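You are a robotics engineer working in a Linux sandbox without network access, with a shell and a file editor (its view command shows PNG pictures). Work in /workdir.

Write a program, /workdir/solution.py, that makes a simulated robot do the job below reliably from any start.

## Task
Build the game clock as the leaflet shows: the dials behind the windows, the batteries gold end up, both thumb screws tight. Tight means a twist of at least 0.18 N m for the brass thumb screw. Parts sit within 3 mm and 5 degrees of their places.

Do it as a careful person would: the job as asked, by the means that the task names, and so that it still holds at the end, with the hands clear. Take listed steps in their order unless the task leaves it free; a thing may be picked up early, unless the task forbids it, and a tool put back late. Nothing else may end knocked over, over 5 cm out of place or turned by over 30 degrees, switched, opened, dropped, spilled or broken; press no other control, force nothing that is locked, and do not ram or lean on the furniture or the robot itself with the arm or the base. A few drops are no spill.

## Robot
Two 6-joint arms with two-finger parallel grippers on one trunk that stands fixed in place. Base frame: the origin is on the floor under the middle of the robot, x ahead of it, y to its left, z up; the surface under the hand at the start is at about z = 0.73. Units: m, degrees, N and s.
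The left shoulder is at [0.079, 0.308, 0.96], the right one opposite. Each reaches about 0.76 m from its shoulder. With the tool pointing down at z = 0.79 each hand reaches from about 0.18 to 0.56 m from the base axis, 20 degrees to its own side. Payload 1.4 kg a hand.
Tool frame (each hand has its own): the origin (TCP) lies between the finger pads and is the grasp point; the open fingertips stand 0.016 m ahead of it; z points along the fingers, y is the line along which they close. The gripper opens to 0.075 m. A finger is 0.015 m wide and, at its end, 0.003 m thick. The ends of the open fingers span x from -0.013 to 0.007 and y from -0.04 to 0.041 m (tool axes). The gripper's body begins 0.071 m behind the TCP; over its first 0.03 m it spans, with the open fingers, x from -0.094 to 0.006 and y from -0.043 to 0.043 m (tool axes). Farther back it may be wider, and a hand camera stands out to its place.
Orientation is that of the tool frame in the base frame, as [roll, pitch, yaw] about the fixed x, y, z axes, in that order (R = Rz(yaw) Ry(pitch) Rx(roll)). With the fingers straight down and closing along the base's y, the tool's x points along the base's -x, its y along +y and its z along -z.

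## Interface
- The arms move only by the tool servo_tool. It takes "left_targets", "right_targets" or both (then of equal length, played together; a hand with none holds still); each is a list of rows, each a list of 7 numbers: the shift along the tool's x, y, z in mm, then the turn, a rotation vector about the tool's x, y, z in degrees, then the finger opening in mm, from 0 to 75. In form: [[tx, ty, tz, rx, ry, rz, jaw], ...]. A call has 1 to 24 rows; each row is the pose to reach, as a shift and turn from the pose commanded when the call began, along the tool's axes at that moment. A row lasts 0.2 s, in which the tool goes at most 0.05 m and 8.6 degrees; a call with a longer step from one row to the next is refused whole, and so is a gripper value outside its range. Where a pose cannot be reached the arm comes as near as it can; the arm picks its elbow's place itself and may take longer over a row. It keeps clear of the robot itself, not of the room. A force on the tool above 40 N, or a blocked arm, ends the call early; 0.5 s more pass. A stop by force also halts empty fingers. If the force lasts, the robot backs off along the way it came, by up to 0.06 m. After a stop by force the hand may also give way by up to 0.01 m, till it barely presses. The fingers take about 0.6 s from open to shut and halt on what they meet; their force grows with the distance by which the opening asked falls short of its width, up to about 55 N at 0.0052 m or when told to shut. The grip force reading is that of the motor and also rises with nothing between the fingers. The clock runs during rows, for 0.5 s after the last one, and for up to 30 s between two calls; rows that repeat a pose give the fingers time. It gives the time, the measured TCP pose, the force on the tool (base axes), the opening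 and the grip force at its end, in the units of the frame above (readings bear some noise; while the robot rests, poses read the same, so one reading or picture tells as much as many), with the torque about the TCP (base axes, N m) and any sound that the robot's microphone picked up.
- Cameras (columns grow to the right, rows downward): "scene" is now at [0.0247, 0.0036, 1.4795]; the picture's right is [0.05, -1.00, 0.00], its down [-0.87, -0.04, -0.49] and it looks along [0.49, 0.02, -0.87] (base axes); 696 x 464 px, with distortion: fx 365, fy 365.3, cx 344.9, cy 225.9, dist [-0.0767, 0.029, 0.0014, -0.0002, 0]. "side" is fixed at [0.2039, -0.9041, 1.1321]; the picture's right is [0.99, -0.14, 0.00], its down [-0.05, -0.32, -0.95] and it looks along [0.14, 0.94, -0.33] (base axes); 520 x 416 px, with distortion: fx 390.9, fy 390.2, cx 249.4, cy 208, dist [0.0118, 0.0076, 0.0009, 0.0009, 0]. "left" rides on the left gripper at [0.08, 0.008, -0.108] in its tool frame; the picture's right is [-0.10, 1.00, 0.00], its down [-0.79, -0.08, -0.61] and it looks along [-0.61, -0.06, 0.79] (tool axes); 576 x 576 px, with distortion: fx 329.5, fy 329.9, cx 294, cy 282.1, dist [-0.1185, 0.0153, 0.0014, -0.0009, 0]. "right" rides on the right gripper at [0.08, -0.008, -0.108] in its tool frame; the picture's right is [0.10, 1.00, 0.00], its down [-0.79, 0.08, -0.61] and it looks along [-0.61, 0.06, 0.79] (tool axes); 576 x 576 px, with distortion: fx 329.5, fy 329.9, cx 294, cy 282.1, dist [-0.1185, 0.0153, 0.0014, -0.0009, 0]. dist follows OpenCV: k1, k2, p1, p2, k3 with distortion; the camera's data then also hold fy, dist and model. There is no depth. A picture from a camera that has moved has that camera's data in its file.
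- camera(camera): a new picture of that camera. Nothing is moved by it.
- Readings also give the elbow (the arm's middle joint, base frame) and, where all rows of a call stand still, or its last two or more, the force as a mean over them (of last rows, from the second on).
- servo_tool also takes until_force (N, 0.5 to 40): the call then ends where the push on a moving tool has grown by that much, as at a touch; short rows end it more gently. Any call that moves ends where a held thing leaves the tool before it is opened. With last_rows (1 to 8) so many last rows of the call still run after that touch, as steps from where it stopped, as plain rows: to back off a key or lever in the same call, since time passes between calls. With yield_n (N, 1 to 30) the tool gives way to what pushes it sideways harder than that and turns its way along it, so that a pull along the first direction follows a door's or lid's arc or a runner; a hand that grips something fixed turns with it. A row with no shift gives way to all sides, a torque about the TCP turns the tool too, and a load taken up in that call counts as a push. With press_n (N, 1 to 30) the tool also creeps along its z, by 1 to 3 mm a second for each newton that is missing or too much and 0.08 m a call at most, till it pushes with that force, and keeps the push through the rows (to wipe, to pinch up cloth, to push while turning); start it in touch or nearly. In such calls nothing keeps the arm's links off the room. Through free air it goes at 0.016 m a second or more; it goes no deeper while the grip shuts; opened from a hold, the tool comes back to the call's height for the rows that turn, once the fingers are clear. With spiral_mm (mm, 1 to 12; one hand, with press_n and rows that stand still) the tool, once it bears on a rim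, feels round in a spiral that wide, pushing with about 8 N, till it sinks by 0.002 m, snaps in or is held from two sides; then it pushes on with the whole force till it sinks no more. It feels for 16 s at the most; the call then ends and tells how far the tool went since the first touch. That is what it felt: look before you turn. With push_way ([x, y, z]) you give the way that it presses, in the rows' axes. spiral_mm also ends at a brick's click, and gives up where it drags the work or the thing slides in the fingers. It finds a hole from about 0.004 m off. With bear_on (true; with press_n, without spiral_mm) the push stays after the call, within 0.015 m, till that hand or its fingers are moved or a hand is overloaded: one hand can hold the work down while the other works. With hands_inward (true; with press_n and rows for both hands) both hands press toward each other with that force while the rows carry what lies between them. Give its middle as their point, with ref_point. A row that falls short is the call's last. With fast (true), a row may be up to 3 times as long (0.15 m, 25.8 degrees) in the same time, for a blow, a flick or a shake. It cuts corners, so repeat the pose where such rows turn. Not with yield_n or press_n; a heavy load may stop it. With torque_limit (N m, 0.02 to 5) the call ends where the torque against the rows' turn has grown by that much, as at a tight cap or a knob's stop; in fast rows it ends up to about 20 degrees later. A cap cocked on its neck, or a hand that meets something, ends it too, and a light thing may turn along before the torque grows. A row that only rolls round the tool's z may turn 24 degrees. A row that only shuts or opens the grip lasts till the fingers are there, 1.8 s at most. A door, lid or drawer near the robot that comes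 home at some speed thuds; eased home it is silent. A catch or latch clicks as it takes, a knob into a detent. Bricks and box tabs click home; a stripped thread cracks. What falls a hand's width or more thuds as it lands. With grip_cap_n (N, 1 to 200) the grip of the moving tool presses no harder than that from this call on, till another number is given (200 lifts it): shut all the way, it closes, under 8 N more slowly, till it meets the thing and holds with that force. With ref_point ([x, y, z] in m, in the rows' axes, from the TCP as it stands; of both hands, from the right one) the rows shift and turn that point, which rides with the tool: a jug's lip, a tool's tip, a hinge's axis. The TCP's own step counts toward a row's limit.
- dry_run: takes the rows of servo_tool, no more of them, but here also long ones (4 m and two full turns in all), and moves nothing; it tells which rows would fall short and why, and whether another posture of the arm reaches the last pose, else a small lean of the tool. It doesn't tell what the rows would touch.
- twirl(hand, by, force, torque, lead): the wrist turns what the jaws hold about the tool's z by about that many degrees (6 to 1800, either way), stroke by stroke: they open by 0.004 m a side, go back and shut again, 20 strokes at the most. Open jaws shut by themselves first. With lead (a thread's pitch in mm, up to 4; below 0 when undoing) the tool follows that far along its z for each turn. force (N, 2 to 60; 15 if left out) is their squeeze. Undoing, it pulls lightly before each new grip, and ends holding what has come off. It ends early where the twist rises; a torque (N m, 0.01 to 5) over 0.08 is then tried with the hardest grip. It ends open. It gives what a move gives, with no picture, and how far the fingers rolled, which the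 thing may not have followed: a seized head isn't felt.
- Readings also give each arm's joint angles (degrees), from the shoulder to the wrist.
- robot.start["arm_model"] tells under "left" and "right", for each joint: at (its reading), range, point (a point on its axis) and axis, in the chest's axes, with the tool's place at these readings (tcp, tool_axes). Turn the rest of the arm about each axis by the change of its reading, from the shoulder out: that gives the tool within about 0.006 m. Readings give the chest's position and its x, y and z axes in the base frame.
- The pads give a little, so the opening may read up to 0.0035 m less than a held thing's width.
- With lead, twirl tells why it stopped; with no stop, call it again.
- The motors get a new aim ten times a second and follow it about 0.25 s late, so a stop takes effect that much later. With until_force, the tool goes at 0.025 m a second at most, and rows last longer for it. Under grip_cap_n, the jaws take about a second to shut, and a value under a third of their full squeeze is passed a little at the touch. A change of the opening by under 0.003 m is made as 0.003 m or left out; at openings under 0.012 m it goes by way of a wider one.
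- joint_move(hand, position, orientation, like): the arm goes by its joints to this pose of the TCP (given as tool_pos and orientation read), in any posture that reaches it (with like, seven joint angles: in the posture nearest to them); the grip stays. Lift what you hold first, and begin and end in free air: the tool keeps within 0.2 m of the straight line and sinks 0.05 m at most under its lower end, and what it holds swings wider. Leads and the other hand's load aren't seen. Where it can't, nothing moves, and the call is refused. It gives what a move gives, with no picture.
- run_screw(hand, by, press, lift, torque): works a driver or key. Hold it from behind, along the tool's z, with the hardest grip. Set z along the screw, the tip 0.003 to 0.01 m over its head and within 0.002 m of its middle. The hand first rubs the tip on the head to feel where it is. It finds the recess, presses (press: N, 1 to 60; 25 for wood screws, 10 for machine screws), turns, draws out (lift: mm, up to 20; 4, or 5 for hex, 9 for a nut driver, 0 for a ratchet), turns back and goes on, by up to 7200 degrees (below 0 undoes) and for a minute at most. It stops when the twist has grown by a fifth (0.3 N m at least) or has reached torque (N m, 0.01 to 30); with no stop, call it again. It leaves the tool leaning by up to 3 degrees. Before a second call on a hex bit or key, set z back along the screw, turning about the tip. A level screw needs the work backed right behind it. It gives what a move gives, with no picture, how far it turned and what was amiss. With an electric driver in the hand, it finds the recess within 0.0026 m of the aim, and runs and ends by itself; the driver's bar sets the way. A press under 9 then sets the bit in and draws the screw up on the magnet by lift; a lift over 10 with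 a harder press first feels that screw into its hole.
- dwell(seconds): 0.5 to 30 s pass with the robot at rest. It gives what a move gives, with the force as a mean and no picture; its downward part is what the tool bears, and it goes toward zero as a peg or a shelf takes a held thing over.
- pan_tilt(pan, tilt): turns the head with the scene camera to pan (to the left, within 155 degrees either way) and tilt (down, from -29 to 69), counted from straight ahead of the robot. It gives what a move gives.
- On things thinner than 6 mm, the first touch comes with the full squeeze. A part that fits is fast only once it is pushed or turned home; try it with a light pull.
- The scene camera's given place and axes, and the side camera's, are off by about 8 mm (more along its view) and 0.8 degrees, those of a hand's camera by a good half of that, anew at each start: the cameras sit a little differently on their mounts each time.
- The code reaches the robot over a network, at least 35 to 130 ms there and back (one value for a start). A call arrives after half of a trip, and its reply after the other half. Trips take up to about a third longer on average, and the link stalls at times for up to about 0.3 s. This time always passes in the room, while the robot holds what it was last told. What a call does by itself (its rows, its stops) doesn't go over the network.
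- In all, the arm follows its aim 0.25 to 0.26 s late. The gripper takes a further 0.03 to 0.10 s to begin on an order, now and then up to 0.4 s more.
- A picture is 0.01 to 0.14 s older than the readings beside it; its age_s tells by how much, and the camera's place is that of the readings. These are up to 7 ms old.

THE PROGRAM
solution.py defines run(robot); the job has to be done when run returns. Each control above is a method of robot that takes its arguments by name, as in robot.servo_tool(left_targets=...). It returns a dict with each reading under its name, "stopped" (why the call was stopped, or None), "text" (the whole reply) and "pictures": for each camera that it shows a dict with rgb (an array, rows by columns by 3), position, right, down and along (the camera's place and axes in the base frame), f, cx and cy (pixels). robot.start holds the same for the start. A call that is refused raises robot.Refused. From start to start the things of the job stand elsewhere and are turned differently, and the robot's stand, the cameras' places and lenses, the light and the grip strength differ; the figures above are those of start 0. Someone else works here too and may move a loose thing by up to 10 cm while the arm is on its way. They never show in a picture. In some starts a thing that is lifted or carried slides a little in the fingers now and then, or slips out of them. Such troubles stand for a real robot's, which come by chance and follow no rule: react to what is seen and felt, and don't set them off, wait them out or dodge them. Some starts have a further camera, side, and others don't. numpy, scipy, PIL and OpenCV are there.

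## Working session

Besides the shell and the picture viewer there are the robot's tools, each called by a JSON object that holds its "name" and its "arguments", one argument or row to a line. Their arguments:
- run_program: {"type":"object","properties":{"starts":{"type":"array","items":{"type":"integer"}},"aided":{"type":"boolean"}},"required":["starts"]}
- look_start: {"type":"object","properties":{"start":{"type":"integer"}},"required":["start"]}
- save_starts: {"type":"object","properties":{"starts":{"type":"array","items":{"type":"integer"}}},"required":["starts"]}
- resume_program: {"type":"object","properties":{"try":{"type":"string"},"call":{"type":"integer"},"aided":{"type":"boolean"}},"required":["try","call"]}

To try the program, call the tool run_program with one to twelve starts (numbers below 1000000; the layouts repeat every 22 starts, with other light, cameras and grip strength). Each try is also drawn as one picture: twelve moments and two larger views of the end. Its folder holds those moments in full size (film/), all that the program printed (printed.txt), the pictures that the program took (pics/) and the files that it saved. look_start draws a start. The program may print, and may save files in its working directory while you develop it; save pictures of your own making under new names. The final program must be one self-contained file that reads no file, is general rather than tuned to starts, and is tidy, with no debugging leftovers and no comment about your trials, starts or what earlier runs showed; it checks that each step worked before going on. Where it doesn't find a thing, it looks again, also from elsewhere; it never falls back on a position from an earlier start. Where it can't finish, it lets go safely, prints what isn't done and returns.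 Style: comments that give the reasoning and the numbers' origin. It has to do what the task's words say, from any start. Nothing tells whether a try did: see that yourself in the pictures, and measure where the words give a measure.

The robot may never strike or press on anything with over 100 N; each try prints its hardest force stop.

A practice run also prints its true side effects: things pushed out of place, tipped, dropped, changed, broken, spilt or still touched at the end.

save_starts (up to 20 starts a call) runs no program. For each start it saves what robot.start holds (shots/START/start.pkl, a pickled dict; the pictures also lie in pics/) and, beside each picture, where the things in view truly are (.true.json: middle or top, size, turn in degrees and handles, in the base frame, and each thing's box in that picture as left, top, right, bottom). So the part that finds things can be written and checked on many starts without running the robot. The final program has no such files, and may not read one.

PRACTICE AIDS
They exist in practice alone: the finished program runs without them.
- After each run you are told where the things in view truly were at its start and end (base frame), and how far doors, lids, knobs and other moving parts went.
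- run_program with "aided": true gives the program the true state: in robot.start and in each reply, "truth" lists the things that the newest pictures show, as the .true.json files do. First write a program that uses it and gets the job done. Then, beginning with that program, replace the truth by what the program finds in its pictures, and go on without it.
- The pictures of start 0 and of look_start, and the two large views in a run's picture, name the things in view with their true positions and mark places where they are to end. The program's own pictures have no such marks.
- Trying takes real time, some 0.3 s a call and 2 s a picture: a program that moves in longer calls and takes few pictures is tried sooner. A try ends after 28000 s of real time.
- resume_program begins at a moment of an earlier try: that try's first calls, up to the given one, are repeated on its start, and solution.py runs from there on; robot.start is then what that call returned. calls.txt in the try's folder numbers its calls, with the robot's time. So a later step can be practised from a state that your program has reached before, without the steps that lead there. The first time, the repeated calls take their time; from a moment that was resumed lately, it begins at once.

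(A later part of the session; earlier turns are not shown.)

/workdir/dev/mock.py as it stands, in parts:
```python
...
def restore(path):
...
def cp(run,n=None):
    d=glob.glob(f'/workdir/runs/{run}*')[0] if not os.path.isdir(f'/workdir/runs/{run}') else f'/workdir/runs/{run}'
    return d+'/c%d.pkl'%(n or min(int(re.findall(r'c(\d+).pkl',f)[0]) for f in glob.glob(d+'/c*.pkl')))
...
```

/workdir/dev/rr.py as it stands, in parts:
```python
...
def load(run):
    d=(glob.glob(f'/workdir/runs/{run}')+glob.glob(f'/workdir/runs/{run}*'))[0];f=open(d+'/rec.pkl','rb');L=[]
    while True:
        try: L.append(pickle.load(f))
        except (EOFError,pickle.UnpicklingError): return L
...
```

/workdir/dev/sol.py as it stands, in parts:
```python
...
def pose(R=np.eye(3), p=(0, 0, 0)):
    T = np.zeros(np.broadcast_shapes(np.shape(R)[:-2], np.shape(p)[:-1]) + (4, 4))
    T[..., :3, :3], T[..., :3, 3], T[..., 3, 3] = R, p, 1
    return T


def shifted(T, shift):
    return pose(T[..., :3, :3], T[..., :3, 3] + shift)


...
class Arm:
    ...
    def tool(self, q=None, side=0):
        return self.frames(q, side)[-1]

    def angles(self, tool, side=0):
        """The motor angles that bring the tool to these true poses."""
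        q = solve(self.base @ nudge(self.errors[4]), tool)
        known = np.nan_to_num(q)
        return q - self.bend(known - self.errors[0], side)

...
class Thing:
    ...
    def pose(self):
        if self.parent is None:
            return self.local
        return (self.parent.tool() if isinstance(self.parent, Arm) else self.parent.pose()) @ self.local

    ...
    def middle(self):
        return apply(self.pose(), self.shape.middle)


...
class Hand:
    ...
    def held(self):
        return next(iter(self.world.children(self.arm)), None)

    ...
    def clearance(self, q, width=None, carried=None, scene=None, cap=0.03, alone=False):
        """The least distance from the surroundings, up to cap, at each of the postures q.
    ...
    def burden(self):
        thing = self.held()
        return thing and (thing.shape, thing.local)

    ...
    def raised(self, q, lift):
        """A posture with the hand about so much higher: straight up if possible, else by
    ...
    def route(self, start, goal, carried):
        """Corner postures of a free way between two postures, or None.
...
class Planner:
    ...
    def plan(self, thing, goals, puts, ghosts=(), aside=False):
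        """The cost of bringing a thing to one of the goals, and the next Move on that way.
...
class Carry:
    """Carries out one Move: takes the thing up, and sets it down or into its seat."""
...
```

```bash
cd /workdir/dev; cat st2.py; python st2.py pane 034 0 | cut -c1-230
```

```text
import glob,re,sys,collections
kind=sys.argv[1]
for f in sorted(glob.glob('/workdir/runs/03[569]_*/log.txt')+glob.glob('/workdir/runs/04[4-9]_*/log.txt')+glob.glob('/workdir/runs/05*/log.txt')):
    if len(sys.argv)>2 and f.split('/')[3]<sys.argv[2]: continue
    for blk in open(f).read().split('== ')[1:]:
        m=re.search(r'^(.+?) (left|right) cost (\S+) (\S+) tilt (\d+)/(\d+)',blk,re.M)
        if not m or m[4]=='None' or 'peck' not in blk or kind not in m[1]: continue
        H=[round(float(x.split(',')[2])) for x in re.findall(r'peck .*\[(.*)\]',blk)]
        if len(H)>int(sys.argv[3] if len(sys.argv)>3 else 0): print(f.split('/')[3].replace('_start','_'),m[6],len(H),' '.join(map(str,H[:26])),'BAD' if 'Trouble' in blk else '')
035_1 10 10 84 68 53 43 37 33 28 28 28 28 
035_10 10 8 92 81 79 79 70 55 35 20 
035_12 20 12 91 91 91 90 90 90 89 80 63 45 27 20 
035_14 0 5 84 68 52 36 20 
035_16 40 5 84 67 52 36 20 
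035_17 50 6 92 86 69 54 38 24 
035_18 10 9 92 91 93 81 81 72 55 37 22 
035_20 30 5 82 64 47 30 21 
035_21 40 5 92 82 62 43 25 
035_3 10 6 80 79 70 53 35 20 
035_5 20 6 86 71 55 40 25 21 
035_8 0 5 84 66 50 32 19 
036_110 20 5 84 69 51 34 20 
036_112 40 5 83 67 51 34 21 
036_114 10 40 82 62 55 54 54 53 55 55 55 54 54 54 54 52 52 52 52 52 52 53 52 52 53 53 54 54 BAD
036_114 20 40 83 66 54 50 50 52 51 52 52 51 52 54 54 54 54 57 57 59 58 58 59 58 59 59 58 59 BAD
036_114 20 40 80 74 73 74 63 63 63 63 61 61 60 60 59 58 58 58 57 56 56 56 55 55 54 54 53 53 BAD
036_114 20 8 83 67 49 37 33 30 30 30 
036_115 20 15 88 87 86 87 86 86 86 87 79 62 46 33 23 22 22 
036_116 10 8 84 80 80 74 56 40 24 20 
036_117 50 8 85 80 78 71 56 41 26 23 
036_119 60 7 84 79 79 71 55 38 23 
036_121 40 5 84 66 50 34 23 
036_122 20 5 82 66 49 34 20 
036_123 50 10 83 79 78 80 80 66 53 39 26 23 
036_124 10 5 83 67 50 34 22 
036_128 10 12 91 89 90 90 90 79 61 41 24 22 22 22 
039_133 0 5 83 67 51 34 18 
039_135 10 8 83 80 80 72 56 42 28 19 
039_136 10 5 83 64 46 28 21 
039_137 40 6 95 86 70 53 36 21 
039_139 40 5 86 70 54 37 23 
039_140 10 7 84 80 79 70 54 38 21 
039_142 10 5 84 68 50 35 19 
039_147 10 5 82 65 47 31 19 
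039_148 30 10 94 95 95 95 95 87 70 54 38 24 
039_149 50 6 83 79 62 45 29 24 
039_152 10 6 92 83 67 51 35 19 
039_153 20 6 92 84 67 51 36 21 
044_182 10 5 84 67 50 34 22 
044_183 50 9 89 88 82 69 56 41 27 26 24 
044_184 10 8 91 91 82 79 70 54 37 21 
044_185 60 28 91 90 89 88 90 88 88 88 87 86 86 86 85 84 86 85 84 84 86 85 85 84 86 85 85 85 BAD
044_186 10 5 84 69 54 37 21 
044_187 40 5 84 66 49 33 20 
044_188 20 5 83 65 48 30 19 
044_189 50 40 86 79 78 79 79 78 78 77 77 78 79 79 78 78 78 79 79 79 80 80 81 80 79 80 80 81 BAD
044_189 50 5 85 69 54 38 22 
044_190 0 7 84 79 78 70 54 38 22 
044_191 0 10 91 91 81 65 50 38 27 24 23 22 
044_192 20 5 83 66 49 31 19 
```

```bash
cd /workdir/dev; sed -i 's/H\[:26\]/H[:40]/' st2.py; for k in movement rocker battery top plunger screw; do echo $k; python st2.py $k 034 11 | cut -c1-200; done
```

```text
movement
036_115 40 40 90 89 90 89 89 90 89 89 89 89 89 89 89 91 90 90 90 89 89 89 89 89 89 89 89 89 89 89 89 90 89 88 89 89 90 89 89 89 89 90 BAD
036_115 40 40 90 89 89 89 89 88 90 89 89 89 90 90 89 89 90 89 89 89 89 89 89 89 90 89 89 90 89 89 89 89 89 89 89 89 90 90 89 90 89 89 BAD
044_191 10 40 74 75 76 78 78 78 78 78 78 77 77 77 78 77 77 77 76 76 76 77 77 77 77 77 76 77 77 77 77 77 77 77 76 76 77 77 78 77 77 76 BAD
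044_191 10 40 73 74 75 76 76 76 76 76 76 76 76 76 76 76 76 75 75 75 76 76 76 74 75 75 75 75 76 76 76 75 75 76 76 75 75 75 76 75 76 75 BAD
044_191 10 22 64 66 68 68 69 69 71 71 72 72 73 74 75 75 76 76 77 78 74 76 75 76 BAD
044_191 20 40 62 62 62 62 62 61 63 63 62 63 63 63 62 62 64 63 63 62 64 62 64 62 63 62 61 61 60 60 60 58 58 58 58 58 58 58 58 57 57 57 BAD
rocker
battery
039_136 30 12 28 28 31 31 31 31 31 24 19 18 19 19 
top
plunger
039_148 20 17 18 19 18 18 18 17 19 18 16 18 19 18 20 19 19 14 -1 
screw
035_3 50 40 8 8 8 8 9 8 8 9 8 9 9 8 9 8 9 9 9 9 8 8 8 8 8 8 8 8 8 8 8 8 9 8 9 9 8 8 8 8 8 8 BAD
035_3 50 40 7 8 8 8 8 8 9 8 9 8 8 9 8 9 8 8 9 9 8 8 8 8 9 9 8 8 8 8 8 9 9 8 9 8 8 9 8 8 8 8 BAD
035_8 50 40 7 8 8 8 8 8 8 8 8 8 8 8 8 8 8 8 8 8 8 8 8 8 8 8 8 8 8 8 8 8 8 8 8 8 8 8 8 8 8 8 BAD
036_119 40 12 10 10 10 10 10 10 10 10 10 10 5 1 
039_142 50 35 8 8 8 8 8 8 9 8 8 9 8 9 8 8 8 8 8 9 8 9 9 8 9 9 9 9 9 9 9 9 8 8 7 7 4 
044_191 30 40 8 8 8 8 8 8 8 8 8 8 8 8 8 8 8 8 8 8 8 8 8 8 7 7 7 7 7 7 7 7 7 7 7 7 7 7 7 7 7 7 BAD
044_191 30 40 6 6 6 7 6 6 7 7 7 6 7 7 7 7 7 7 7 7 7 7 7 7 7 7 7 7 7 7 7 7 7 7 7 7 7 7 7 7 7 7 BAD
044_191 30 40 7 7 8 8 7 8 7 8 8 8 8 8 8 8 8 8 8 7 7 8 7 8 7 8 8 8 7 8 7 7 7 8 7 7 7 8 8 7 8 8 BAD
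```

```bash
cd /workdir/dev; grep -n -v "^  peck" ../runs/044_start191/log.txt | cut -c1-130 | awk '!/^[0-9]+:  (hold|look|anchor|screw|twists)/' | sed -n 20,150p
```

```text
21:site (array([0.28, 0.4 ]), -135, []) [ 9.5  9.5 51.2]
22:== moving the case | call 98 look 26 t 195 cpu 53
23:case left cost 4.0 None tilt 50/50 skew 0 t 170.9
27:  miss [-1.8, -0.2, 0.8, 0.2, -0.5, 0.0]
28:  miss [-1.5, 0.1, -1.7, -0.2, -0.4, -0.2]
29:  miss [-1.6, -0.3, -0.5, 0.1, -0.1, 0.1]
30:  width 11.9 of 12.0, 56 N
32:Trouble: the left arm finds no free way.
33:== putting down the case | call 119 look 30 t 247 cpu 56
34:case left cost 4.0 None tilt 47/50 skew 0 t 247.3
35:Trouble: the left arm finds no free way.
36:== putting down the case | call 120 look 30 t 251 cpu 57
37:case left cost 4.0 None tilt 46/50 skew 0 t 251.2
39:  down [0.2, 3.4, -2.1, -0.4, 0.6, 0.4]
40:  put True [-2.5, -3.9, 0.0, -0.1, -0.0, 0.1]
41:== choosing its place | call 131 look 32 t 278 cpu 60
42:site (array([0.28, 0.4 ]), -135, []) [ 9.4  9.4 43.1]
43:== moving the case | call 131 look 32 t 278 cpu 77
44:case left cost 4.0 None tilt 50/50 skew 0 t 278.5
48:  miss [-2.1, -1.7, 0.8, 0.3, -0.5, -0.4]
49:  miss [-2.2, 0.1, -0.7, 0.4, -0.8, -0.7]
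50:  miss [-2.0, 0.3, -1.1, 0.1, -0.7, -0.2]
51:  width 11.9 of 12.0, 56 N
53:Trouble: the left arm finds no free way.
54:== putting down the case | call 149 look 36 t 321 cpu 80
55:case left cost 4.0 None tilt 50/50 skew 0 t 320.8
57:  down [1.3, -1.4, -2.1, 0.1, 0.7, -0.2]
58:  put True [1.2, -3.5, 0.0, -0.1, -0.0, -0.1]
59:== choosing its place | call 159 look 38 t 340 cpu 81
60:site (array([0.28, 0.4 ]), -135, []) [ 9.4  9.4 43.7]
61:== moving the case | call 159 look 38 t 340 cpu 97
62:case left cost 1.4 0 tilt 20/20 skew 0 t 339.7
67:  miss [1.1, 0.3, 2.4, -0.1, -0.1, 0.2]
68:  miss [3.1, -2.1, 7.8, 0.4, 0.5, -0.4]
69:  miss [2.3, -0.1, 5.4, 0.4, 0.5, -0.0]
70:  miss [-3.3, 1.4, -5.0, -0.1, -0.1, 0.0]
71:Trouble: the hand does not get down to the case.
72:== choosing its place | call 180 look 42 t 384 cpu 99
73:site (array([0.44, 0.1 ]), -120, []) [14.5 10.4 43.6]
74:== moving the case | call 180 look 42 t 384 cpu 136
75:case left cost 0.0 0 tilt 50/50 skew 0 t 383.6
79:  miss [-1.4, 0.8, 0.7, -0.1, -0.2, 0.1]
80:  width 11.9 of 12.0, 56 N
83:  down [1.6, -2.0, -2.1, 0.1, 0.1, 0.2]
84:  put True [1.1, -2.9, 0.0, -0.1, -0.0, -0.1]
85:== the pane (part 1) | call 202 look 48 t 451 cpu 140
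86:pane left cost 0.8 0 tilt 1/0 skew 0 t 450.9
90:  miss [-0.5, 0.1, 2.1, -0.0, -0.1, -0.1]
91:  miss [0.1, -1.3, -1.5, 0.5, -0.1, 0.0]
92:  width 2.0 of 3.0, 56 N
108:  depth [-0.1, 2.3, 22.5, 1.1, -0.3, -0.0]
109:  seated True False 3 [0.1, -0.2, 0.0, 0.1, -0.1, 0.1]
110:== the movement (part 2) | call 241 look 57 t 521 cpu 147
111:movement left cost 0.4 0 tilt 0/0 skew 0 t 520.9
115:  miss [-1.2, -1.6, 0.9, -0.2, -0.0, -0.0]
116:  width 8.8 of 9.8, 56 N
126:  depth [0.2, 0.5, -0.5, -0.1, 0.1, 0.1]
127:  seated True False 3 [0.3, -0.1, -0.9, -0.3, 0.1, -0.5]
128:== the movement (part 3) | call 271 look 65 t 575 cpu 152
129:movement left cost 0.4 0 tilt 0/0 skew 0 t 574.9
133:  miss [-0.3, -1.0, 1.2, 0.2, 0.2, -0.1]
134:  width 9.2 of 9.8, 56 N
137:Trouble: the case has moved, or the movement in the fingers.
138:== the movement (part 3) | call 288 look 70 t 603 cpu 157
139:movement left cost 1.2 0 tilt 1/10 skew 0 t 603.0
192:Trouble: the movement does not go in.
193:== the movement (part 3) | call 351 look 83 t 724 cpu 168
194:movement left cost 2.6 0 tilt 13/10 skew 0 t 716.3
247:Trouble: the movement does not go in.
248:== the movement (part 3) | call 419 look 96 t 854 cpu 178
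249:movement left cost 4.0 0 tilt 15/10 skew 0 t 847.0
281:Trouble: the movement does not go in.
282:== the movement (part 3) | call 464 look 106 t 941 cpu 185
283:movement left cost 3.9 0 tilt 16/20 skew 0 t 933.6
337:Trouble: the movement does not go in.
338:== the movement (part 3) | call 533 look 120 t 1076 cpu 195
339:movement left cost 6.9 None tilt 13/20 skew 0 t 1068.8
341:  down [3.7, 2.6, 2.7, 0.2, 2.4, -0.9]
342:  put True [4.7, -1.7, -0.0, 0.0, 0.1, 0.8]
343:== the movement (part 3) | call 544 look 122 t 1100 cpu 197
344:movement right cost 1.6 0 tilt 40/40 skew 0 t 1085.8
348:  miss [0.6, 0.9, -0.4, -0.3, 0.2, -0.0]
349:  width 8.8 of 9.8, 56 N
359:  depth [0.9, 0.3, 0.6, -0.1, -0.0, -0.1]
360:  seated False True 2 [0.0, 0.0, 0.0, 0.0, 0.0, 0.0]
361:== the rocker (part 4) | call 576 look 130 t 1152 cpu 202
362:rocker left cost 0.6 0 tilt 0/0 skew 0 t 1105.2
366:  miss [0.3, -0.3, 0.8, 0.3, 0.3, 0.1]
367:  width 10.9 of 12.2, 56 N
376:  depth [-0.2, 0.3, 1.0, -0.3, 0.0, 0.2]
377:  seated True False 3 [-0.2, -0.3, 0.4, 0.3, -0.1, 0.1]
378:== the battery (part 5) | call 606 look 139 t 1200 cpu 206
379:battery left cost 0.6 6 tilt 20/20 skew 0 t 1200.2
383:  miss [2.0, 2.2, 3.5, -0.3, -0.0, 0.0]
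384:  miss [-2.7, -2.1, -1.0, -0.1, -0.6, -0.1]
385:  miss [0.8, 0.2, -0.9, -0.2, 0.1, 0.1]
386:  width 12.2 of 13.6, 56 N
394:  depth [0.3, -0.4, 8.7, 0.0, 0.1, 0.0]
395:  seated True True 3 [-0.1, 0.1, 0.6, -0.1, -0.1, 0.0]
396:== the battery (part 6) | call 638 look 147 t 1248 cpu 211
397:battery left cost 0.6 6 tilt 20/20 skew 0 t 1247.9
401:  miss [-0.3, -0.7, 1.6, 0.1, 0.0, 0.2]
402:  width 12.2 of 13.6, 56 N
409:  depth [0.1, -0.9, 10.1, -0.2, 0.1, 0.0]
410:  seated False True 2 [-0.0, -0.0, -0.0, -0.0, -0.0, 0.0]
411:== the top (part 7) | call 664 look 155 t 1285 cpu 214
412:top left cost 0.9 0 tilt 30/30 skew 0 t 1285.3
416:  miss [-0.0, 0.8, 0.4, -0.2, -0.1, -0.0]
417:  width 13.6 of 13.0, 56 N
427:  depth [0.1, 0.3, 1.4, 0.2, -0.1, 0.0]
428:  seated True False 3 [-0.1, 0.1, 0.8, 0.2, 0.0, -0.1]
429:== the black plunger (part 8) | call 693 look 164 t 1321 cpu 218
430:black plunger left cost 0.2 1 tilt 0/0 skew 0 t 1321.4
434:Trouble: the black plunger lies otherwise than it seemed.
435:== the black plunger (part 8) | call 702 look 166 t 1336 cpu 219
436:black plunger left cost 6.3 None tilt 10/6 skew 0 t 1336.2
440:  miss [-4.1, -1.1, -0.6, -0.0, -0.6, 0.3]
441:Trouble: a move is out of the left arm's reach.
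442:== the black plunger (part 8) | call 712 look 169 t 1351 cpu 221
443:black plunger left cost 6.5 None tilt 20/36 skew 0 t 1350.9
447:  miss [-1.7, -0.3, 0.8, 0.0, 0.0, -0.0]
448:  width 21.8 of 23.8, 56 N
451:  down [2.9, 1.4, 0.2, -0.5, 0.2, -0.0]
452:  put True [-0.9, 1.3, -3.3, -0.5, 0.1, 0.1]
453:== the black plunger (part 8) | call 733 look 175 t 1384 cpu 225
454:black plunger left cost 1.3 10 tilt 24/50 skew 0 t 1383.7
458:  miss [0.5, 0.6, -0.0, -0.3, 0.2, -0.0]
459:  width 22.1 of 23.8, 56 N
466:  depth [-1.5, 0.7, -1.2, 0.3, 0.5, 0.0]
467:  seated True False 3 [-1.9, 1.7, 0.5, 4.5, 5.5, 0.0]
468:  seated True False 3 [-0.3, -0.0, -1.4, -0.2, -0.3, 0.0]
```

```bash
cd /workdir/dev; cat > t3.py <<'E'
from mock import *
b=restore(cp('044_start191',119));p=b.planner;hand=b.hands[0];t=hand.held()
print(t.kind,np.round(t.pose()[:3,3],3),np.round(hand.arm.q/DEG))
anywhere = np.zeros((1, 2, len(p.grips[t.kind].tool)))
for k in range(3):
    cost,move=p.plan(t, t.pose()[None], anywhere, aside=True)
    c=Carry(b.world,move,t);goal=hand.arm.angles(c.aim(shifted(move.goal,RISE*Z)))
    print(cost,np.round(move.goal[:3,3],2),np.round(goal/DEG),hand.route(hand.arm.q,goal,hand.burden()) is not None)
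    car=hand.burden()
    for q,n in((hand.arm.q,'start'),(goal,'goal')):
        ups=np.array([hand.raised(q,l) if l else q for l in (0,.04,.09,.14,.2)])
        print(n,np.round(hand.clearance(ups,carried=car)*1000),np.round(hand.clearance(ups,carried=car,scene=[])*1000),np.round(hand.clearance(ups)*1000),np.round(hand.arm.tool(ups)[:,:3,3],2).tolist())
    q=np.linspace(hand.raised(hand.arm.q,.14),hand.raised(goal,.14),12);print(np.round(hand.clearance(q,carried=car)*1000))
for x in b.world.things: print(x.kind,np.round(x.middle()*1000))
E
python t3.py; cat ../src/55_ground.py
```

```text
case [0.55 0.18 0.83] [-15.  20.  12. -81.   5.   6.]
4.0 [0.42 0.7  0.73] [ 46.  31.  13. -96.  10.   9.] False
start [10. 10. 10. 13. 20.] [10. 10. 10. 13. 20.] [30. 30. 30. 30. 30.] [[0.55, 0.18, 0.93], [0.55, 0.18, 0.97], [0.55, 0.18, 1.02], [0.55, 0.18, 1.07], [0.55, 0.18, 1.13]]
goal [30. 30. 30. 30. 30.] [30. 30. 30. 30. 30.] [30. 30. 30. 30. 30.] [[0.42, 0.69, 0.86], [0.42, 0.69, 0.9], [0.42, 0.69, 0.95], [0.42, 0.69, 1.0], [0.42, 0.69, 1.06]]
[ 13.   0. -10. -10. -10.   0.   0.  10.  30.  30.  30.  30.]
4.0 [0.4  0.74 0.73] [ 46.  40.  -4. -79.  32.  33.] False
start [10. 10. 10. 13. 20.] [10. 10. 10. 13. 20.] [30. 30. 30. 30. 30.] [[0.55, 0.18, 0.93], [0.55, 0.18, 0.97], [0.55, 0.18, 1.02], [0.55, 0.18, 1.07], [0.55, 0.18, 1.13]]
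goal [30. 30. 30. 30. 30.] [30. 30. 30. 30. 30.] [30. 30. 30. 30. 30.] [[0.4, 0.73, 0.86], [0.4, 0.73, 0.9], [0.4, 0.73, 0.95], [0.4, 0.73, 1.0], [0.4, 0.73, 1.06]]
[ 13.   0. -10. -10. -10. -10. -10.  26.  30.  30.  30.  30.]
4.0 [0.4  0.72 0.73] [ 50.  32.  12. -96.   8.   7.] False
start [10. 10. 10. 13. 20.] [10. 10. 10. 13. 20.] [30. 30. 30. 30. 30.] [[0.55, 0.18, 0.93], [0.55, 0.18, 0.97], [0.55, 0.18, 1.02], [0.55, 0.18, 1.07], [0.55, 0.18, 1.13]]
goal [30. 30. 30. 30. 30.] [30. 30. 30. 30. 30.] [30. 30. 30. 30. 30.] [[0.4, 0.71, 0.86], [0.4, 0.71, 0.9], [0.4, 0.71, 0.95], [0.4, 0.71, 1.0], [0.4, 0.71, 1.06]]
[ 13.   0. -10. -10.   0.   0.   0.  22.  30.  30.  30.  30.]
pane holder [429. 447. 740.]
pane [429. 447. 778.]
rocker rest [294. 269. 736.]
movement [376. 242. 768.]
rocker [256. 146. 734.]
battery [240. 241. 755.]
screw [304.  74. 739.]
white plunger [207.  45. 749.]
top [ 430. -122.  745.]
holder [259. -32. 741.]
movement [467. 285. 768.]
case [553. 181. 887.]
holder [259. 570. 741.]
battery [522. 319. 755.]
screw [397. 582. 739.]
black plunger [206. 607. 749.]
class Ground:
    """A map of the table in 1 cm cells: where its top was seen, and where something unknown."""
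    CELL, CORNER, SIZE = 0.01, np.array([-0.2, -1.2]), (140, 240)

    def __init__(self, arms):
        cells = self.CORNER + grid(*map(np.arange, self.SIZE)) * self.CELL
        self.points = np.c_[cells, np.full(len(cells), TABLE)]
        self.reach = np.min([norm(cells - arm.base[:2, 3]) for arm in arms], 0).reshape(self.SIZE)
        self.bare, self.strange, self.under = np.zeros((3, *self.SIZE), np.uint8)
        # Where the arms stand at the start, and round their feet, there is no wall.
        self.stood = np.zeros(self.SIZE, bool)
        for arm in arms:
            for centre, radius in [*zip(*arm_spheres(arm.frames())), (arm.base[:3, 3], 0.15),
                                   (arm.camera()[:3, 3], 0.02), (arm.tool()[:3, 3], 0.04)]:
                self.stood |= (norm(cells - centre[:2]) < radius + 0.02).reshape(self.SIZE)
        self.settle()

    def record(self, labels, lens, camera, things):
        """labels: a picture's, with the known things blanked. things: those just seen."""
        seen = apply(inv(camera), self.points)
        label = np.where(norm(seen) < 0.8, lookup(labels, lens.project(seen)), UNSEEN).reshape(self.SIZE)
        self.bare |= label == COLOURS.index("table")
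        self.strange += (label != COLOURS.index("table")) & (label != UNSEEN) & (self.strange < 2)
        for thing in things:
            cells = (apply(thing.pose(), thing.shape.body)[:, 1::-1] - self.CORNER[::-1]) / self.CELL
            cv2.fillConvexPoly(self.under, cv2.convexHull(cells.round().astype(np.int32)), 1)
        self.settle()

    def settle(self):
        """Works out how far each cell lies inside the table, from walls and from the unknown.

        A room is convex, so there is no wall within the hull of all that is known to be free.
        The leaflet stands behind the parts, 0.3 m high. So beyond the near half metre, a low
        hand keeps to where table or a part was seen, or to gaps in that under 9 cm wide.
        """
        def hull(mask):
            filled = np.zeros(self.SIZE, np.uint8)
            if mask.any():
                cv2.fillConvexPoly(filled, cv2.convexHull(cv2.findNonZero(mask)), 1)
            return filled

        def opened(mask, size):
            return cv2.morphologyEx(mask.astype(np.uint8), cv2.MORPH_OPEN, np.ones((size, size)))

        top, unknown = hull(opened(self.bare, 3)), 1 - (self.bare | self.under)
        tall = cv2.dilate(opened(unknown, 9), np.ones((5, 5))) & unknown & (self.reach > 0.52)
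        self.inside, self.room, self.free, self.apart = (
            cv2.distanceTransform(a, cv2.DIST_L2, 5) * self.CELL - self.CELL
            for a in (top, hull(top | self.stood), 1 - tall, 1 - opened(unknown, 3)))

    def at(self, layer, points):
        return lookup(layer, (points[..., 1::-1] - self.CORNER[::-1]) / self.CELL)
```

```bash
cd /workdir/dev; cat > t4.py <<'E'
from rr import *
import re
# all free follows: J4 shortfall against J4 goal, for goals near the limit
for d in sorted(glob.glob('/workdir/runs/044_*')+glob.glob('/workdir/runs/036_start115')+glob.glob('/workdir/runs/039_start137')):
    run=d.split('/')[-1];L=load(run)
    cps=sorted(glob.glob(d+'/c*.pkl'),key=lambda f:int(re.findall(r'c(\d+).pkl',f)[0]));b,n=pickle.load(open(cps[-1],'rb'))
    for k,name in enumerate(('left','right')):
        F=[(x[2],x[5]) for x in L if x[0]=='follow' and x[1]==name]
        if not F: continue
        g=np.array([f[0] for f in F])/DEG;q=np.array([f[1] for f in F])/DEG;s=g-q
        bad=(s[:,3]>2)&(g[:,3]>-40)
        ok=~bad
        print(run,name,'off %.1f'%(b.world.arms[k].errors[0][3]/DEG),'max reached %.1f'%q[:,3].max(),'bad',[(round(a[1]),round(a[2]),round(a[3]),round(c[3]),round(a[4]),round(a[5])) for a,c in zip(g[bad],q[bad])][:6])
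E
python t4.py
```

```text
036_start115 left off 7.4 max reached -9.3 bad [(58, -60, -5, -17, 2, -75), (47, -57, -7, -14, 4, 9), (58, -60, -5, -18, 2, -75), (46, -56, -8, -13, 4, 9), (59, -62, -4, -17, 2, -75), (47, -57, -7, -14, 4, 9)]
036_start115 right off -3.6 max reached -9.4 bad []
039_start137 left off 7.1 max reached -9.8 bad []
039_start137 right off -3.5 max reached -9.9 bad []
044_start181 left off 7.4 max reached -9.8 bad [(54, -49, -8, -17, 22, -77), (46, -50, -7, -14, 22, -77), (54, -49, -8, -16, 22, -77), (46, -48, -7, -14, 22, -77), (54, -49, -8, -16, 22, -77), (45, -48, -6, -14, 22, -76)]
044_start181 right off -3.7 max reached -10.0 bad []
044_start182 left off 0.7 max reached -9.7 bad []
044_start182 right off 1.6 max reached -9.5 bad []
044_start183 left off 1.5 max reached -9.6 bad []
044_start183 right off 1.8 max reached -6.9 bad []
044_start184 left off 1.1 max reached -6.2 bad []
044_start184 right off 3.6 max reached -9.7 bad []
044_start185 left off -1.4 max reached -10.0 bad []
044_start185 right off -1.1 max reached -9.8 bad []
044_start186 left off -0.1 max reached -9.6 bad []
044_start186 right off 1.6 max reached -9.6 bad []
044_start187 left off -0.4 max reached -6.6 bad []
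044_start187 right off 1.6 max reached -9.7 bad []
044_start188 left off 0.0 max reached -9.2 bad []
044_start188 right off -0.6 max reached -9.7 bad []
044_start189 left off -2.5 max reached -6.3 bad []
044_start189 right off -0.6 max reached -9.7 bad []
044_start190 left off 1.4 max reached -9.6 bad []
044_start190 right off 2.4 max reached -9.5 bad []
044_start191 left off 2.5 max reached -4.9 bad [(37, 4, -35, -37, -20, 63)]
044_start191 right off -0.9 max reached -9.7 bad []
044_start192 left off 0.6 max reached -9.6 bad []
044_start192 right off 2.5 max reached -9.9 bad []
```

```bash
cd /workdir/dev; cat > t4.py <<'E'
from rr import *
for run in ('036_start115','044_start181'):
    L=load(run);n=0
    for i,x in enumerate(L):
        if x[0]=='follow' and x[1]=='left' and x[2][3]>-22*DEG and x[2][1]>30*DEG:
            n+=1
            if n<16: print(run,'goal',np.round(x[2]/DEG,1),'short',np.round((x[2]-x[5])/DEG,1),'aim-goal',np.round((x[3]-x[2])/DEG,1), L[i-1][1]['text'][:60].replace('\n',' '))
E
python t4.py
```

```text
036_start115 goal [ 37.6  52.3 -49.9 -21.8   0.7  22.3] short [-0.   0.  -1.3  1.6 -0.3  0.1] aim-goal [-0.2  1.  -0.5 -0.5  0.4  0.4] time_s: 220.3 left_tool_pos: [0.4806, 0.6064, 0.9254] left_o
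036_start115 goal [ 11.6  44.2 -35.9 -18.2  15.   21.5] short [ 0.  -0.7  0.9 -0.5 -0.  -0.1] aim-goal [-0.3  1.  -0.5  0.5  0.5 -0.4] time_s: 308.4 left_tool_pos: [0.5022, 0.4192, 0.9296] left_o
036_start115 goal [ -4.9  49.9 -45.4 -19.2 -16.4 111.7] short [-0.1 -0.  -1.2  1.3 -0.1  0.2] aim-goal [-0.3  1.  -0.5 -0.5 -0.5  0.4] time_s: 577.4 left_tool_pos: [0.595, 0.1687, 0.9549] left_or
036_start115 goal [ -5.4  49.8 -42.2 -18.3  22.6 -98.1] short [-0.1 -0.3 -0.8  0.9  0.3 -0.1] aim-goal [ 0.2  1.1 -0.2  0.   0.4 -0.4] time_s: 730.9 left_tool_pos: [0.5856, 0.3551, 0.9449] left_o
036_start115 goal [ -5.2  53.4 -43.3 -21.9  22.8 -98.6] short [ 0.  -0.3  1.  -1.1  0.   0.3] aim-goal [-0.2 -1.2  0.2  0.1  0.5  0.3] time_s: 749.8 left_tool_pos: [0.5998, 0.3557, 0.9306] left_o
036_start115 goal [ 36.9  44.8 -36.3 -15.9   2.4 -40.5] short [-0.3 -0.4  0.5 -0.3 -0.1  0.3] aim-goal [ 0.2  1.  -0.4  0.2  0.5 -0.3] time_s: 811.1 left_tool_pos: [0.4012, 0.6039, 0.9282] left_o
036_start115 goal [-45.7  58.4 -60.3  -5.    2.  -75. ] short [-0.  -0.5  1.3 12.2 -0.2 -0.1] aim-goal [-0.2  0.8 -0.8  0.6  0.6 -0.4] time_s: 1240.0 left_tool_pos: [0.4852, -0.0654, 0.9405] left
036_start115 goal [-46.5  36.3 -35.1 -19.4   2.7 -74.1] short [ 0.  -0.1  0.5 -0.1 -0.2 -0.2] aim-goal [-0.2 -0.9  0.2 -0.3  0.6  0.4] time_s: 1244.0 left_tool_pos: [0.4312, -0.0177, 0.9995] left
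036_start115 goal [-40.4  53.  -51.1 -18.8   3.7   9.5] short [ 0.1 -0.3  0.4 -0.4 -0.3  0.3] aim-goal [ 0.2  0.8 -0.8  0.6  0.6  0.4] time_s: 1249.7 left_tool_pos: [0.448, -0.0243, 0.9277] left_
036_start115 goal [-40.4  46.9 -56.9  -6.9   4.    9.3] short [ 0.  -0.4  0.4  6.7 -0.2 -0.2] aim-goal [ 0.2 -1.  -0.8  0.6  0.6  0.4] time_s: 1253.8 left_tool_pos: [0.4446, -0.0218, 1.0033] left
036_start115 goal [-45.6  58.1 -59.8  -5.4   1.9 -75.4] short [ 0.1 -1.5  2.  12.5 -0.  -0.2] aim-goal [-0.2  0.8 -0.8  0.6  0.6 -0.4] time_s: 1308.8 left_tool_pos: [0.487, -0.0685, 0.935] left_o
036_start115 goal [-46.3  36.2 -36.4 -20.7   2.4 -74.6] short [-0.   0.3 -0.2  0.4 -0.2 -0.2] aim-goal [-0.2 -0.9  0.2 -0.3  0.6  0.4] time_s: 1312.8 left_tool_pos: [0.4388, -0.0235, 1.0096] left
036_start115 goal [-40.2  52.9 -50.9 -19.1   3.6   9.1] short [ 0.1  0.3  0.1 -0.2 -0.3  0.3] aim-goal [ 0.2  0.8 -0.8  0.6  0.6  0.4] time_s: 1318.4 left_tool_pos: [0.4487, -0.0243, 0.9314] left
036_start115 goal [-40.3  46.1 -55.8  -7.5   3.9   8.8] short [ 0.1 -0.6  2.2  5.8 -0.3 -0.3] aim-goal [ 0.2 -0.9 -0.8  0.6  0.5  0.4] time_s: 1323.0 left_tool_pos: [0.445, -0.0208, 1.0111] left_
036_start115 goal [-45.5  59.1 -61.8  -4.4   2.  -74.9] short [-0.3  0.7 -1.2 12.7 -0.1  0.3] aim-goal [-0.2  0.8 -0.8  0.6  0.6 -0.4] time_s: 1368.3 left_tool_pos: [0.4858, -0.0604, 0.9386] left
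044_start181 goal [ 41.8  45.5 -38.5 -21.6   9.7  44.2] short [-0.  -0.3  0.4  0.7  0.1  0.2] aim-goal [-0.2  1.  -0.5 -0.5  0.5  0.3] time_s: 160.7 left_tool_pos: [0.4292, 0.6276, 0.9314] left_o
044_start181 goal [  -8.8   55.3  -51.8  -17.4   21.9 -106.2] short [ 0.1 -0.1  0.   0.5  0.2 -0.1] aim-goal [-0.2  1.  -0.3  0.2  0.4 -0.4] time_s: 237.5 left_tool_pos: [0.6191, 0.3145, 0.951] left_or
044_start181 goal [  2.8  54.  -48.9  -8.4  22.  -77.2] short [-0.  -0.7  0.6  8.1  0.2  0.2] aim-goal [ 0.2  0.8 -0.6  0.3 -0.1  0.3] time_s: 254.4 left_tool_pos: [0.5715, 0.4275, 0.9408] left_o
044_start181 goal [  1.9  46.3 -50.4  -7.4  21.9 -76.6] short [-0.1  0.5 -0.2  7.   0.   0.1] aim-goal [-0.2 -1.2 -0.6  0.3  0.5  0.3] time_s: 258.4 left_tool_pos: [0.5638, 0.4197, 1.0178] left_o
044_start181 goal [  2.9  54.  -48.8  -8.3  21.9 -77.4] short [ 0.1 -0.7 -0.2  7.6  0.  -0.1] aim-goal [ 0.2  0.8  0.6  0.3  0.4 -0.4] time_s: 260.9 left_tool_pos: [0.5665, 0.4267, 0.9352] left_o
044_start181 goal [  1.9  46.  -48.4  -7.1  21.8 -76.5] short [-0.1 -0.3  1.2  6.8 -0.  -0. ] aim-goal [-0.2 -1.2 -0.6  0.3  0.4  0.3] time_s: 264.9 left_tool_pos: [0.5612, 0.4197, 1.0111] left_o
044_start181 goal [  2.9  54.  -48.8  -8.3  21.9 -77.4] short [ 0.   0.5 -2.5  7.4  0.  -0. ] aim-goal [ 0.2  0.8  0.6  0.3  0.6 -0.4] time_s: 267.3 left_tool_pos: [0.5589, 0.4266, 0.9343] left_o
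044_start181 goal [  1.9  45.5 -47.7  -6.5  21.7 -76.5] short [-0.1  0.   0.6  7.  -0.1  0.3] aim-goal [-0.2 -1.1 -0.6  0.3  0.4  0.3] time_s: 271.3 left_tool_pos: [0.556, 0.4193, 1.0102] left_or
044_start181 goal [  2.9  54.1 -48.8  -8.2  21.9 -77.4] short [-0.  -0.5  0.2  8.4  0.   0. ] aim-goal [ 0.2  0.8 -0.6  0.3  0.7 -0.4] time_s: 273.8 left_tool_pos: [0.5706, 0.4278, 0.9389] left_o
044_start181 goal [  2.   46.9 -51.5  -7.   21.7 -76.6] short [-0.   0.1  0.5  8.1 -0.1  0.1] aim-goal [-0.2 -1.2 -0.6  0.3  0.5  0.3] time_s: 277.8 left_tool_pos: [0.5708, 0.4198, 1.0196] left_o
044_start181 goal [  2.9  54.1 -48.8  -8.2  21.9 -77.4] short [ 0.  -0.1 -0.7  7.5  0.1 -0.2] aim-goal [ 0.2  0.8  0.6  0.3  0.7 -0.4] time_s: 280.2 left_tool_pos: [0.5645, 0.4269, 0.9374] left_o
044_start181 goal [  2.   46.1 -49.5  -6.7  21.7 -76.4] short [ 0.   0.6 -1.   7.4 -0.   0.2] aim-goal [-0.2 -1.2 -0.6  0.3  0.5  0.3] time_s: 284.2 left_tool_pos: [0.5588, 0.4187, 1.0114] left_o
044_start181 goal [  2.9  54.1 -48.8  -8.2  21.9 -77.4] short [-0.1 -0.7  1.4  8.3  0.2 -0.2] aim-goal [ 0.2  0.8 -0.6  0.3  0.7 -0.4] time_s: 286.6 left_tool_pos: [0.5733, 0.428, 0.9431] left_or
044_start181 goal [  2.1  46.6 -51.5  -7.2  21.6 -76.3] short [-0.1 -0.1  0.5  8.1  0.   0.3] aim-goal [-0.2 -1.2 -0.6  0.3  0.6  0.3] time_s: 290.6 left_tool_pos: [0.5718, 0.4203, 1.0199] left_o
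044_start181 goal [  2.9  54.1 -48.8  -8.2  21.9 -77.4] short [-0.  -1.1 -0.   7.5  0.  -0.1] aim-goal [ 0.2  0.8  0.6  0.3  0.7 -0.4] time_s: 293.0 left_tool_pos: [0.5663, 0.4273, 0.9323] left_o
```

```bash
cd /workdir; cat src/65_looking.py; grep -n "def obstacles" -A12 src/50_world.py; grep -n "def children" -A4 src/50_world.py; grep -n "def root" -A6 src/50_world.py
```

```text
# -------------------------------------------------------------------------------- looking

class Scout:
    """Chooses where to look from, out of a pool of postures whose camera faces downward."""

    def __init__(self, world, hands):
        self.world, self.hands, self.pool = world, hands, {}
        for hand in hands:
            # Swing, shoulder, elbow, the hand's pitch, its lean and its roll.
            q = world.rng.uniform((-100, -25, -65, -70, -50, -112), (100, 85, 60, 30, 50, 112), (20000, 6)) * DEG
            q[:, 3] -= q[:, 1] + q[:, 2]
            T = hand.arm.tool(q)
            x, y, z = T[:, :3, 3].T
            self.pool[hand] = q[(room(q) > 10 * DEG) & (x > 0.15) & (z > TABLE + 0.06) & (z < TABLE + 0.42) &
                                (np.hypot(x - hand.arm.base[0, 3], y - hand.arm.base[1, 3]) > 0.18) &
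                                ((T @ hand.arm.eye())[:, 2, 2] < -0.3)]
        ground = world.ground
        cells = ground.points.reshape(*ground.SIZE, 3)[::3, ::3]
        self.spots = cells[(ground.reach[::3, ::3] < 0.85) & (cells[..., 0] > 0.1)] + 0.015 * Z
        self.covered, self.lure = np.zeros(len(self.spots)), 1.0

    def postures(self, hand):
        """Those of the pool that keep wrist and camera off the walls."""
        ground, q = self.world.ground, self.pool[hand]
        frames = hand.arm.frames(q)
        points = np.stack([frames[3], frames[-1], frames[-1] @ hand.arm.eye()])[..., :3, 3]
        return q[ground.at(ground.room, points).min(0) > 0.08]

    def quality(self, hand, q, points, scene=None):
        """How well points show from postures: 1 from 0.3 m straight above, 0 if not at all."""
        arm = hand.arm
        cameras = arm.tool(q) @ arm.eye()
        seen = apply(inv(cameras), points)
        shows = ~lookup(cv2.dilate(arm.mask(hand.jaw, 15).astype(np.uint8), np.ones((41, 41))) > 0,
                        arm.lens.project(seen))
        for camera, rays, clear in zip(cameras, seen, shows) if scene else ():
            rays = rays[clear]
            depth = cast([(shape, inv(camera) @ T) for shape, T in scene], rays / rays[:, 2:])[0]
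            clear[clear] = depth > rays[:, 2]
        distance = norm(seen)
        steep = np.clip((cameras[:, None, 2, 3] - points[:, 2]) / distance * 1.4, 0, 1)
        return shows * steep * 0.3 / np.maximum(distance, 0.15)

    def go(self, hand, q, scores, floor, clearance=0.025):
        """Takes a hand to the best of these postures that it can get to. Returns that one."""
        order = np.argsort(-scores)[:40]
        order = order[scores[order] > 0]
        if not len(order):
            return None
        low = hand.spheres(hand.arm, q[order], hand.jaw)
        fine = (low[0][..., 2] - low[1]).min(1) > TABLE + floor
        fine &= hand.clearance(q[order], carried=hand.burden()) > clearance
        for i in order[fine][:4]:
            if hand.route(hand.arm.q, q[i], hand.burden()):
                hand.travel(q[i])
                return q[i]
        return None

    def forget(self, point, radius):
        """Takes the table as not yet seen, above all round a point where something was lost."""
        self.covered[:] = 0
        self.lure = 0.05 + np.exp(-(norm((self.spots - point)[:, :2]) / radius) ** 2)

    def sweep(self, hand):
        """Takes the picture that shows the most of the table not yet seen. Returns its gain."""
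        world, ground = self.world, self.world.ground
        beyond = (ground.at(ground.inside, self.spots) < 0) * ground.at(ground.strange, self.spots)
        # Where no table shows and no part is known, there is something to be made out.
        riddle = (ground.at(ground.apart, self.spots) < 0.01) & (ground.at(ground.inside, self.spots) > 0.02) & \
            (ground.at(ground.reach, self.spots) < 0.72)
        want = self.lure * (0.25 ** (self.covered + beyond) + 2 * riddle * 0.6 ** self.covered)
        q = world.rng.permutation(self.postures(hand))[:1000]
        # Until all is known, the hand stays well above the tallest part.
        q = q[hand.arm.tool(q)[:, 2, 3] > TABLE + 0.19]
        effort = 1 + 0.1 * np.abs(q - hand.arm.q).max(1)
        q = q[np.argsort(-(np.minimum(self.quality(hand, q, self.spots), 1) ** 2 @ want) / effort)[:40]]
        tall = [(t.shape, t.pose()) for t in world.named("case", "closed case", "movement") if not isinstance(t.parent, Thing)]
        gains = np.minimum(self.quality(hand, q, self.spots, tall), 1) ** 2
        if self.go(hand, q, gains @ want / (1 + 0.1 * np.abs(q - hand.arm.q).max(1)), 0.16) is None:
            return 0
        hand.look()
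        gain = np.minimum(self.quality(hand, hand.arm.q[None], self.spots, tall)[0], 1) ** 2
        self.covered += gain
        return gain @ want

    def inspect(self, hand, thing, distance=0.2):
        """Looks at a thing from near by, from another side than the last time if possible."""
        world, arm = self.world, hand.arm
        points = apply(thing.pose(), thing.shape.skin[::len(thing.shape.skin) // 25])
        q = self.postures(hand)
        way = (arm.tool(q) @ arm.eye())[:, :3, 3] - thing.middle()
        near = np.exp(-(np.log(norm(way) / (distance + 0.6 * thing.shape.radius)) / 0.45) ** 2)
        near *= np.clip(angle_between(way, arm.camera()[:3, 3] - thing.middle()) / (35 * DEG), 0.3, 1)
        near *= unit(way)[:, 2].clip(0) ** 0.5
        order = np.argsort(-np.nan_to_num(near) * (self.quality(hand, q, points[::4]) > 0).mean(1) ** 3)[:40]
        others = [(t.shape, t.pose()) for t in world.things if t is not thing and t.kind != "pane"]
        share = (self.quality(hand, q[order], points, others) > 0).mean(1)
        scores = near[order] * share ** 3 * (share > 0.5) / (1 + 0.1 * np.abs(q[order] - arm.q).max(1))
        if self.go(hand, q[order], scores, 0.03) is None:
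            return False
        hand.look()
        return thing.seen == world.pictures
160:    def obstacles(self, *without):
161-        """(shape, pose) of everything that is not in a hand."""
162-        return [(t.shape, t.pose()) for t in self.things if t.root() not in without + tuple(self.arms)
163-                and t not in without and t.parent not in without]
164-
165-    # -- pictures
166-
167-    def scene(self, arm, *without):
168-        """What can hide something from an arm's camera, in that camera's axes."""
169-        back = inv(arm.camera())
170-        return [(t.shape, back @ t.pose()) for t in self.things
171-                if t.kind != "pane" and t not in without and (t.parent or t) not in without]
172-
154:    def children(self, parent):
155-        return [thing for thing in self.things if thing.parent is parent]
156-
157-    def named(self, *kinds):
158-        return sorted((t for t in self.things if t.kind in kinds), key=lambda t: -t.belief)
41:    def root(self):
42-        """The arm that carries it, by itself or on something else; None if it stands."""
43-        return self.parent.root() if isinstance(self.parent, Thing) else self.parent
44-
45-    def middle(self):
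46-        return apply(self.pose(), self.shape.middle)
47-
```

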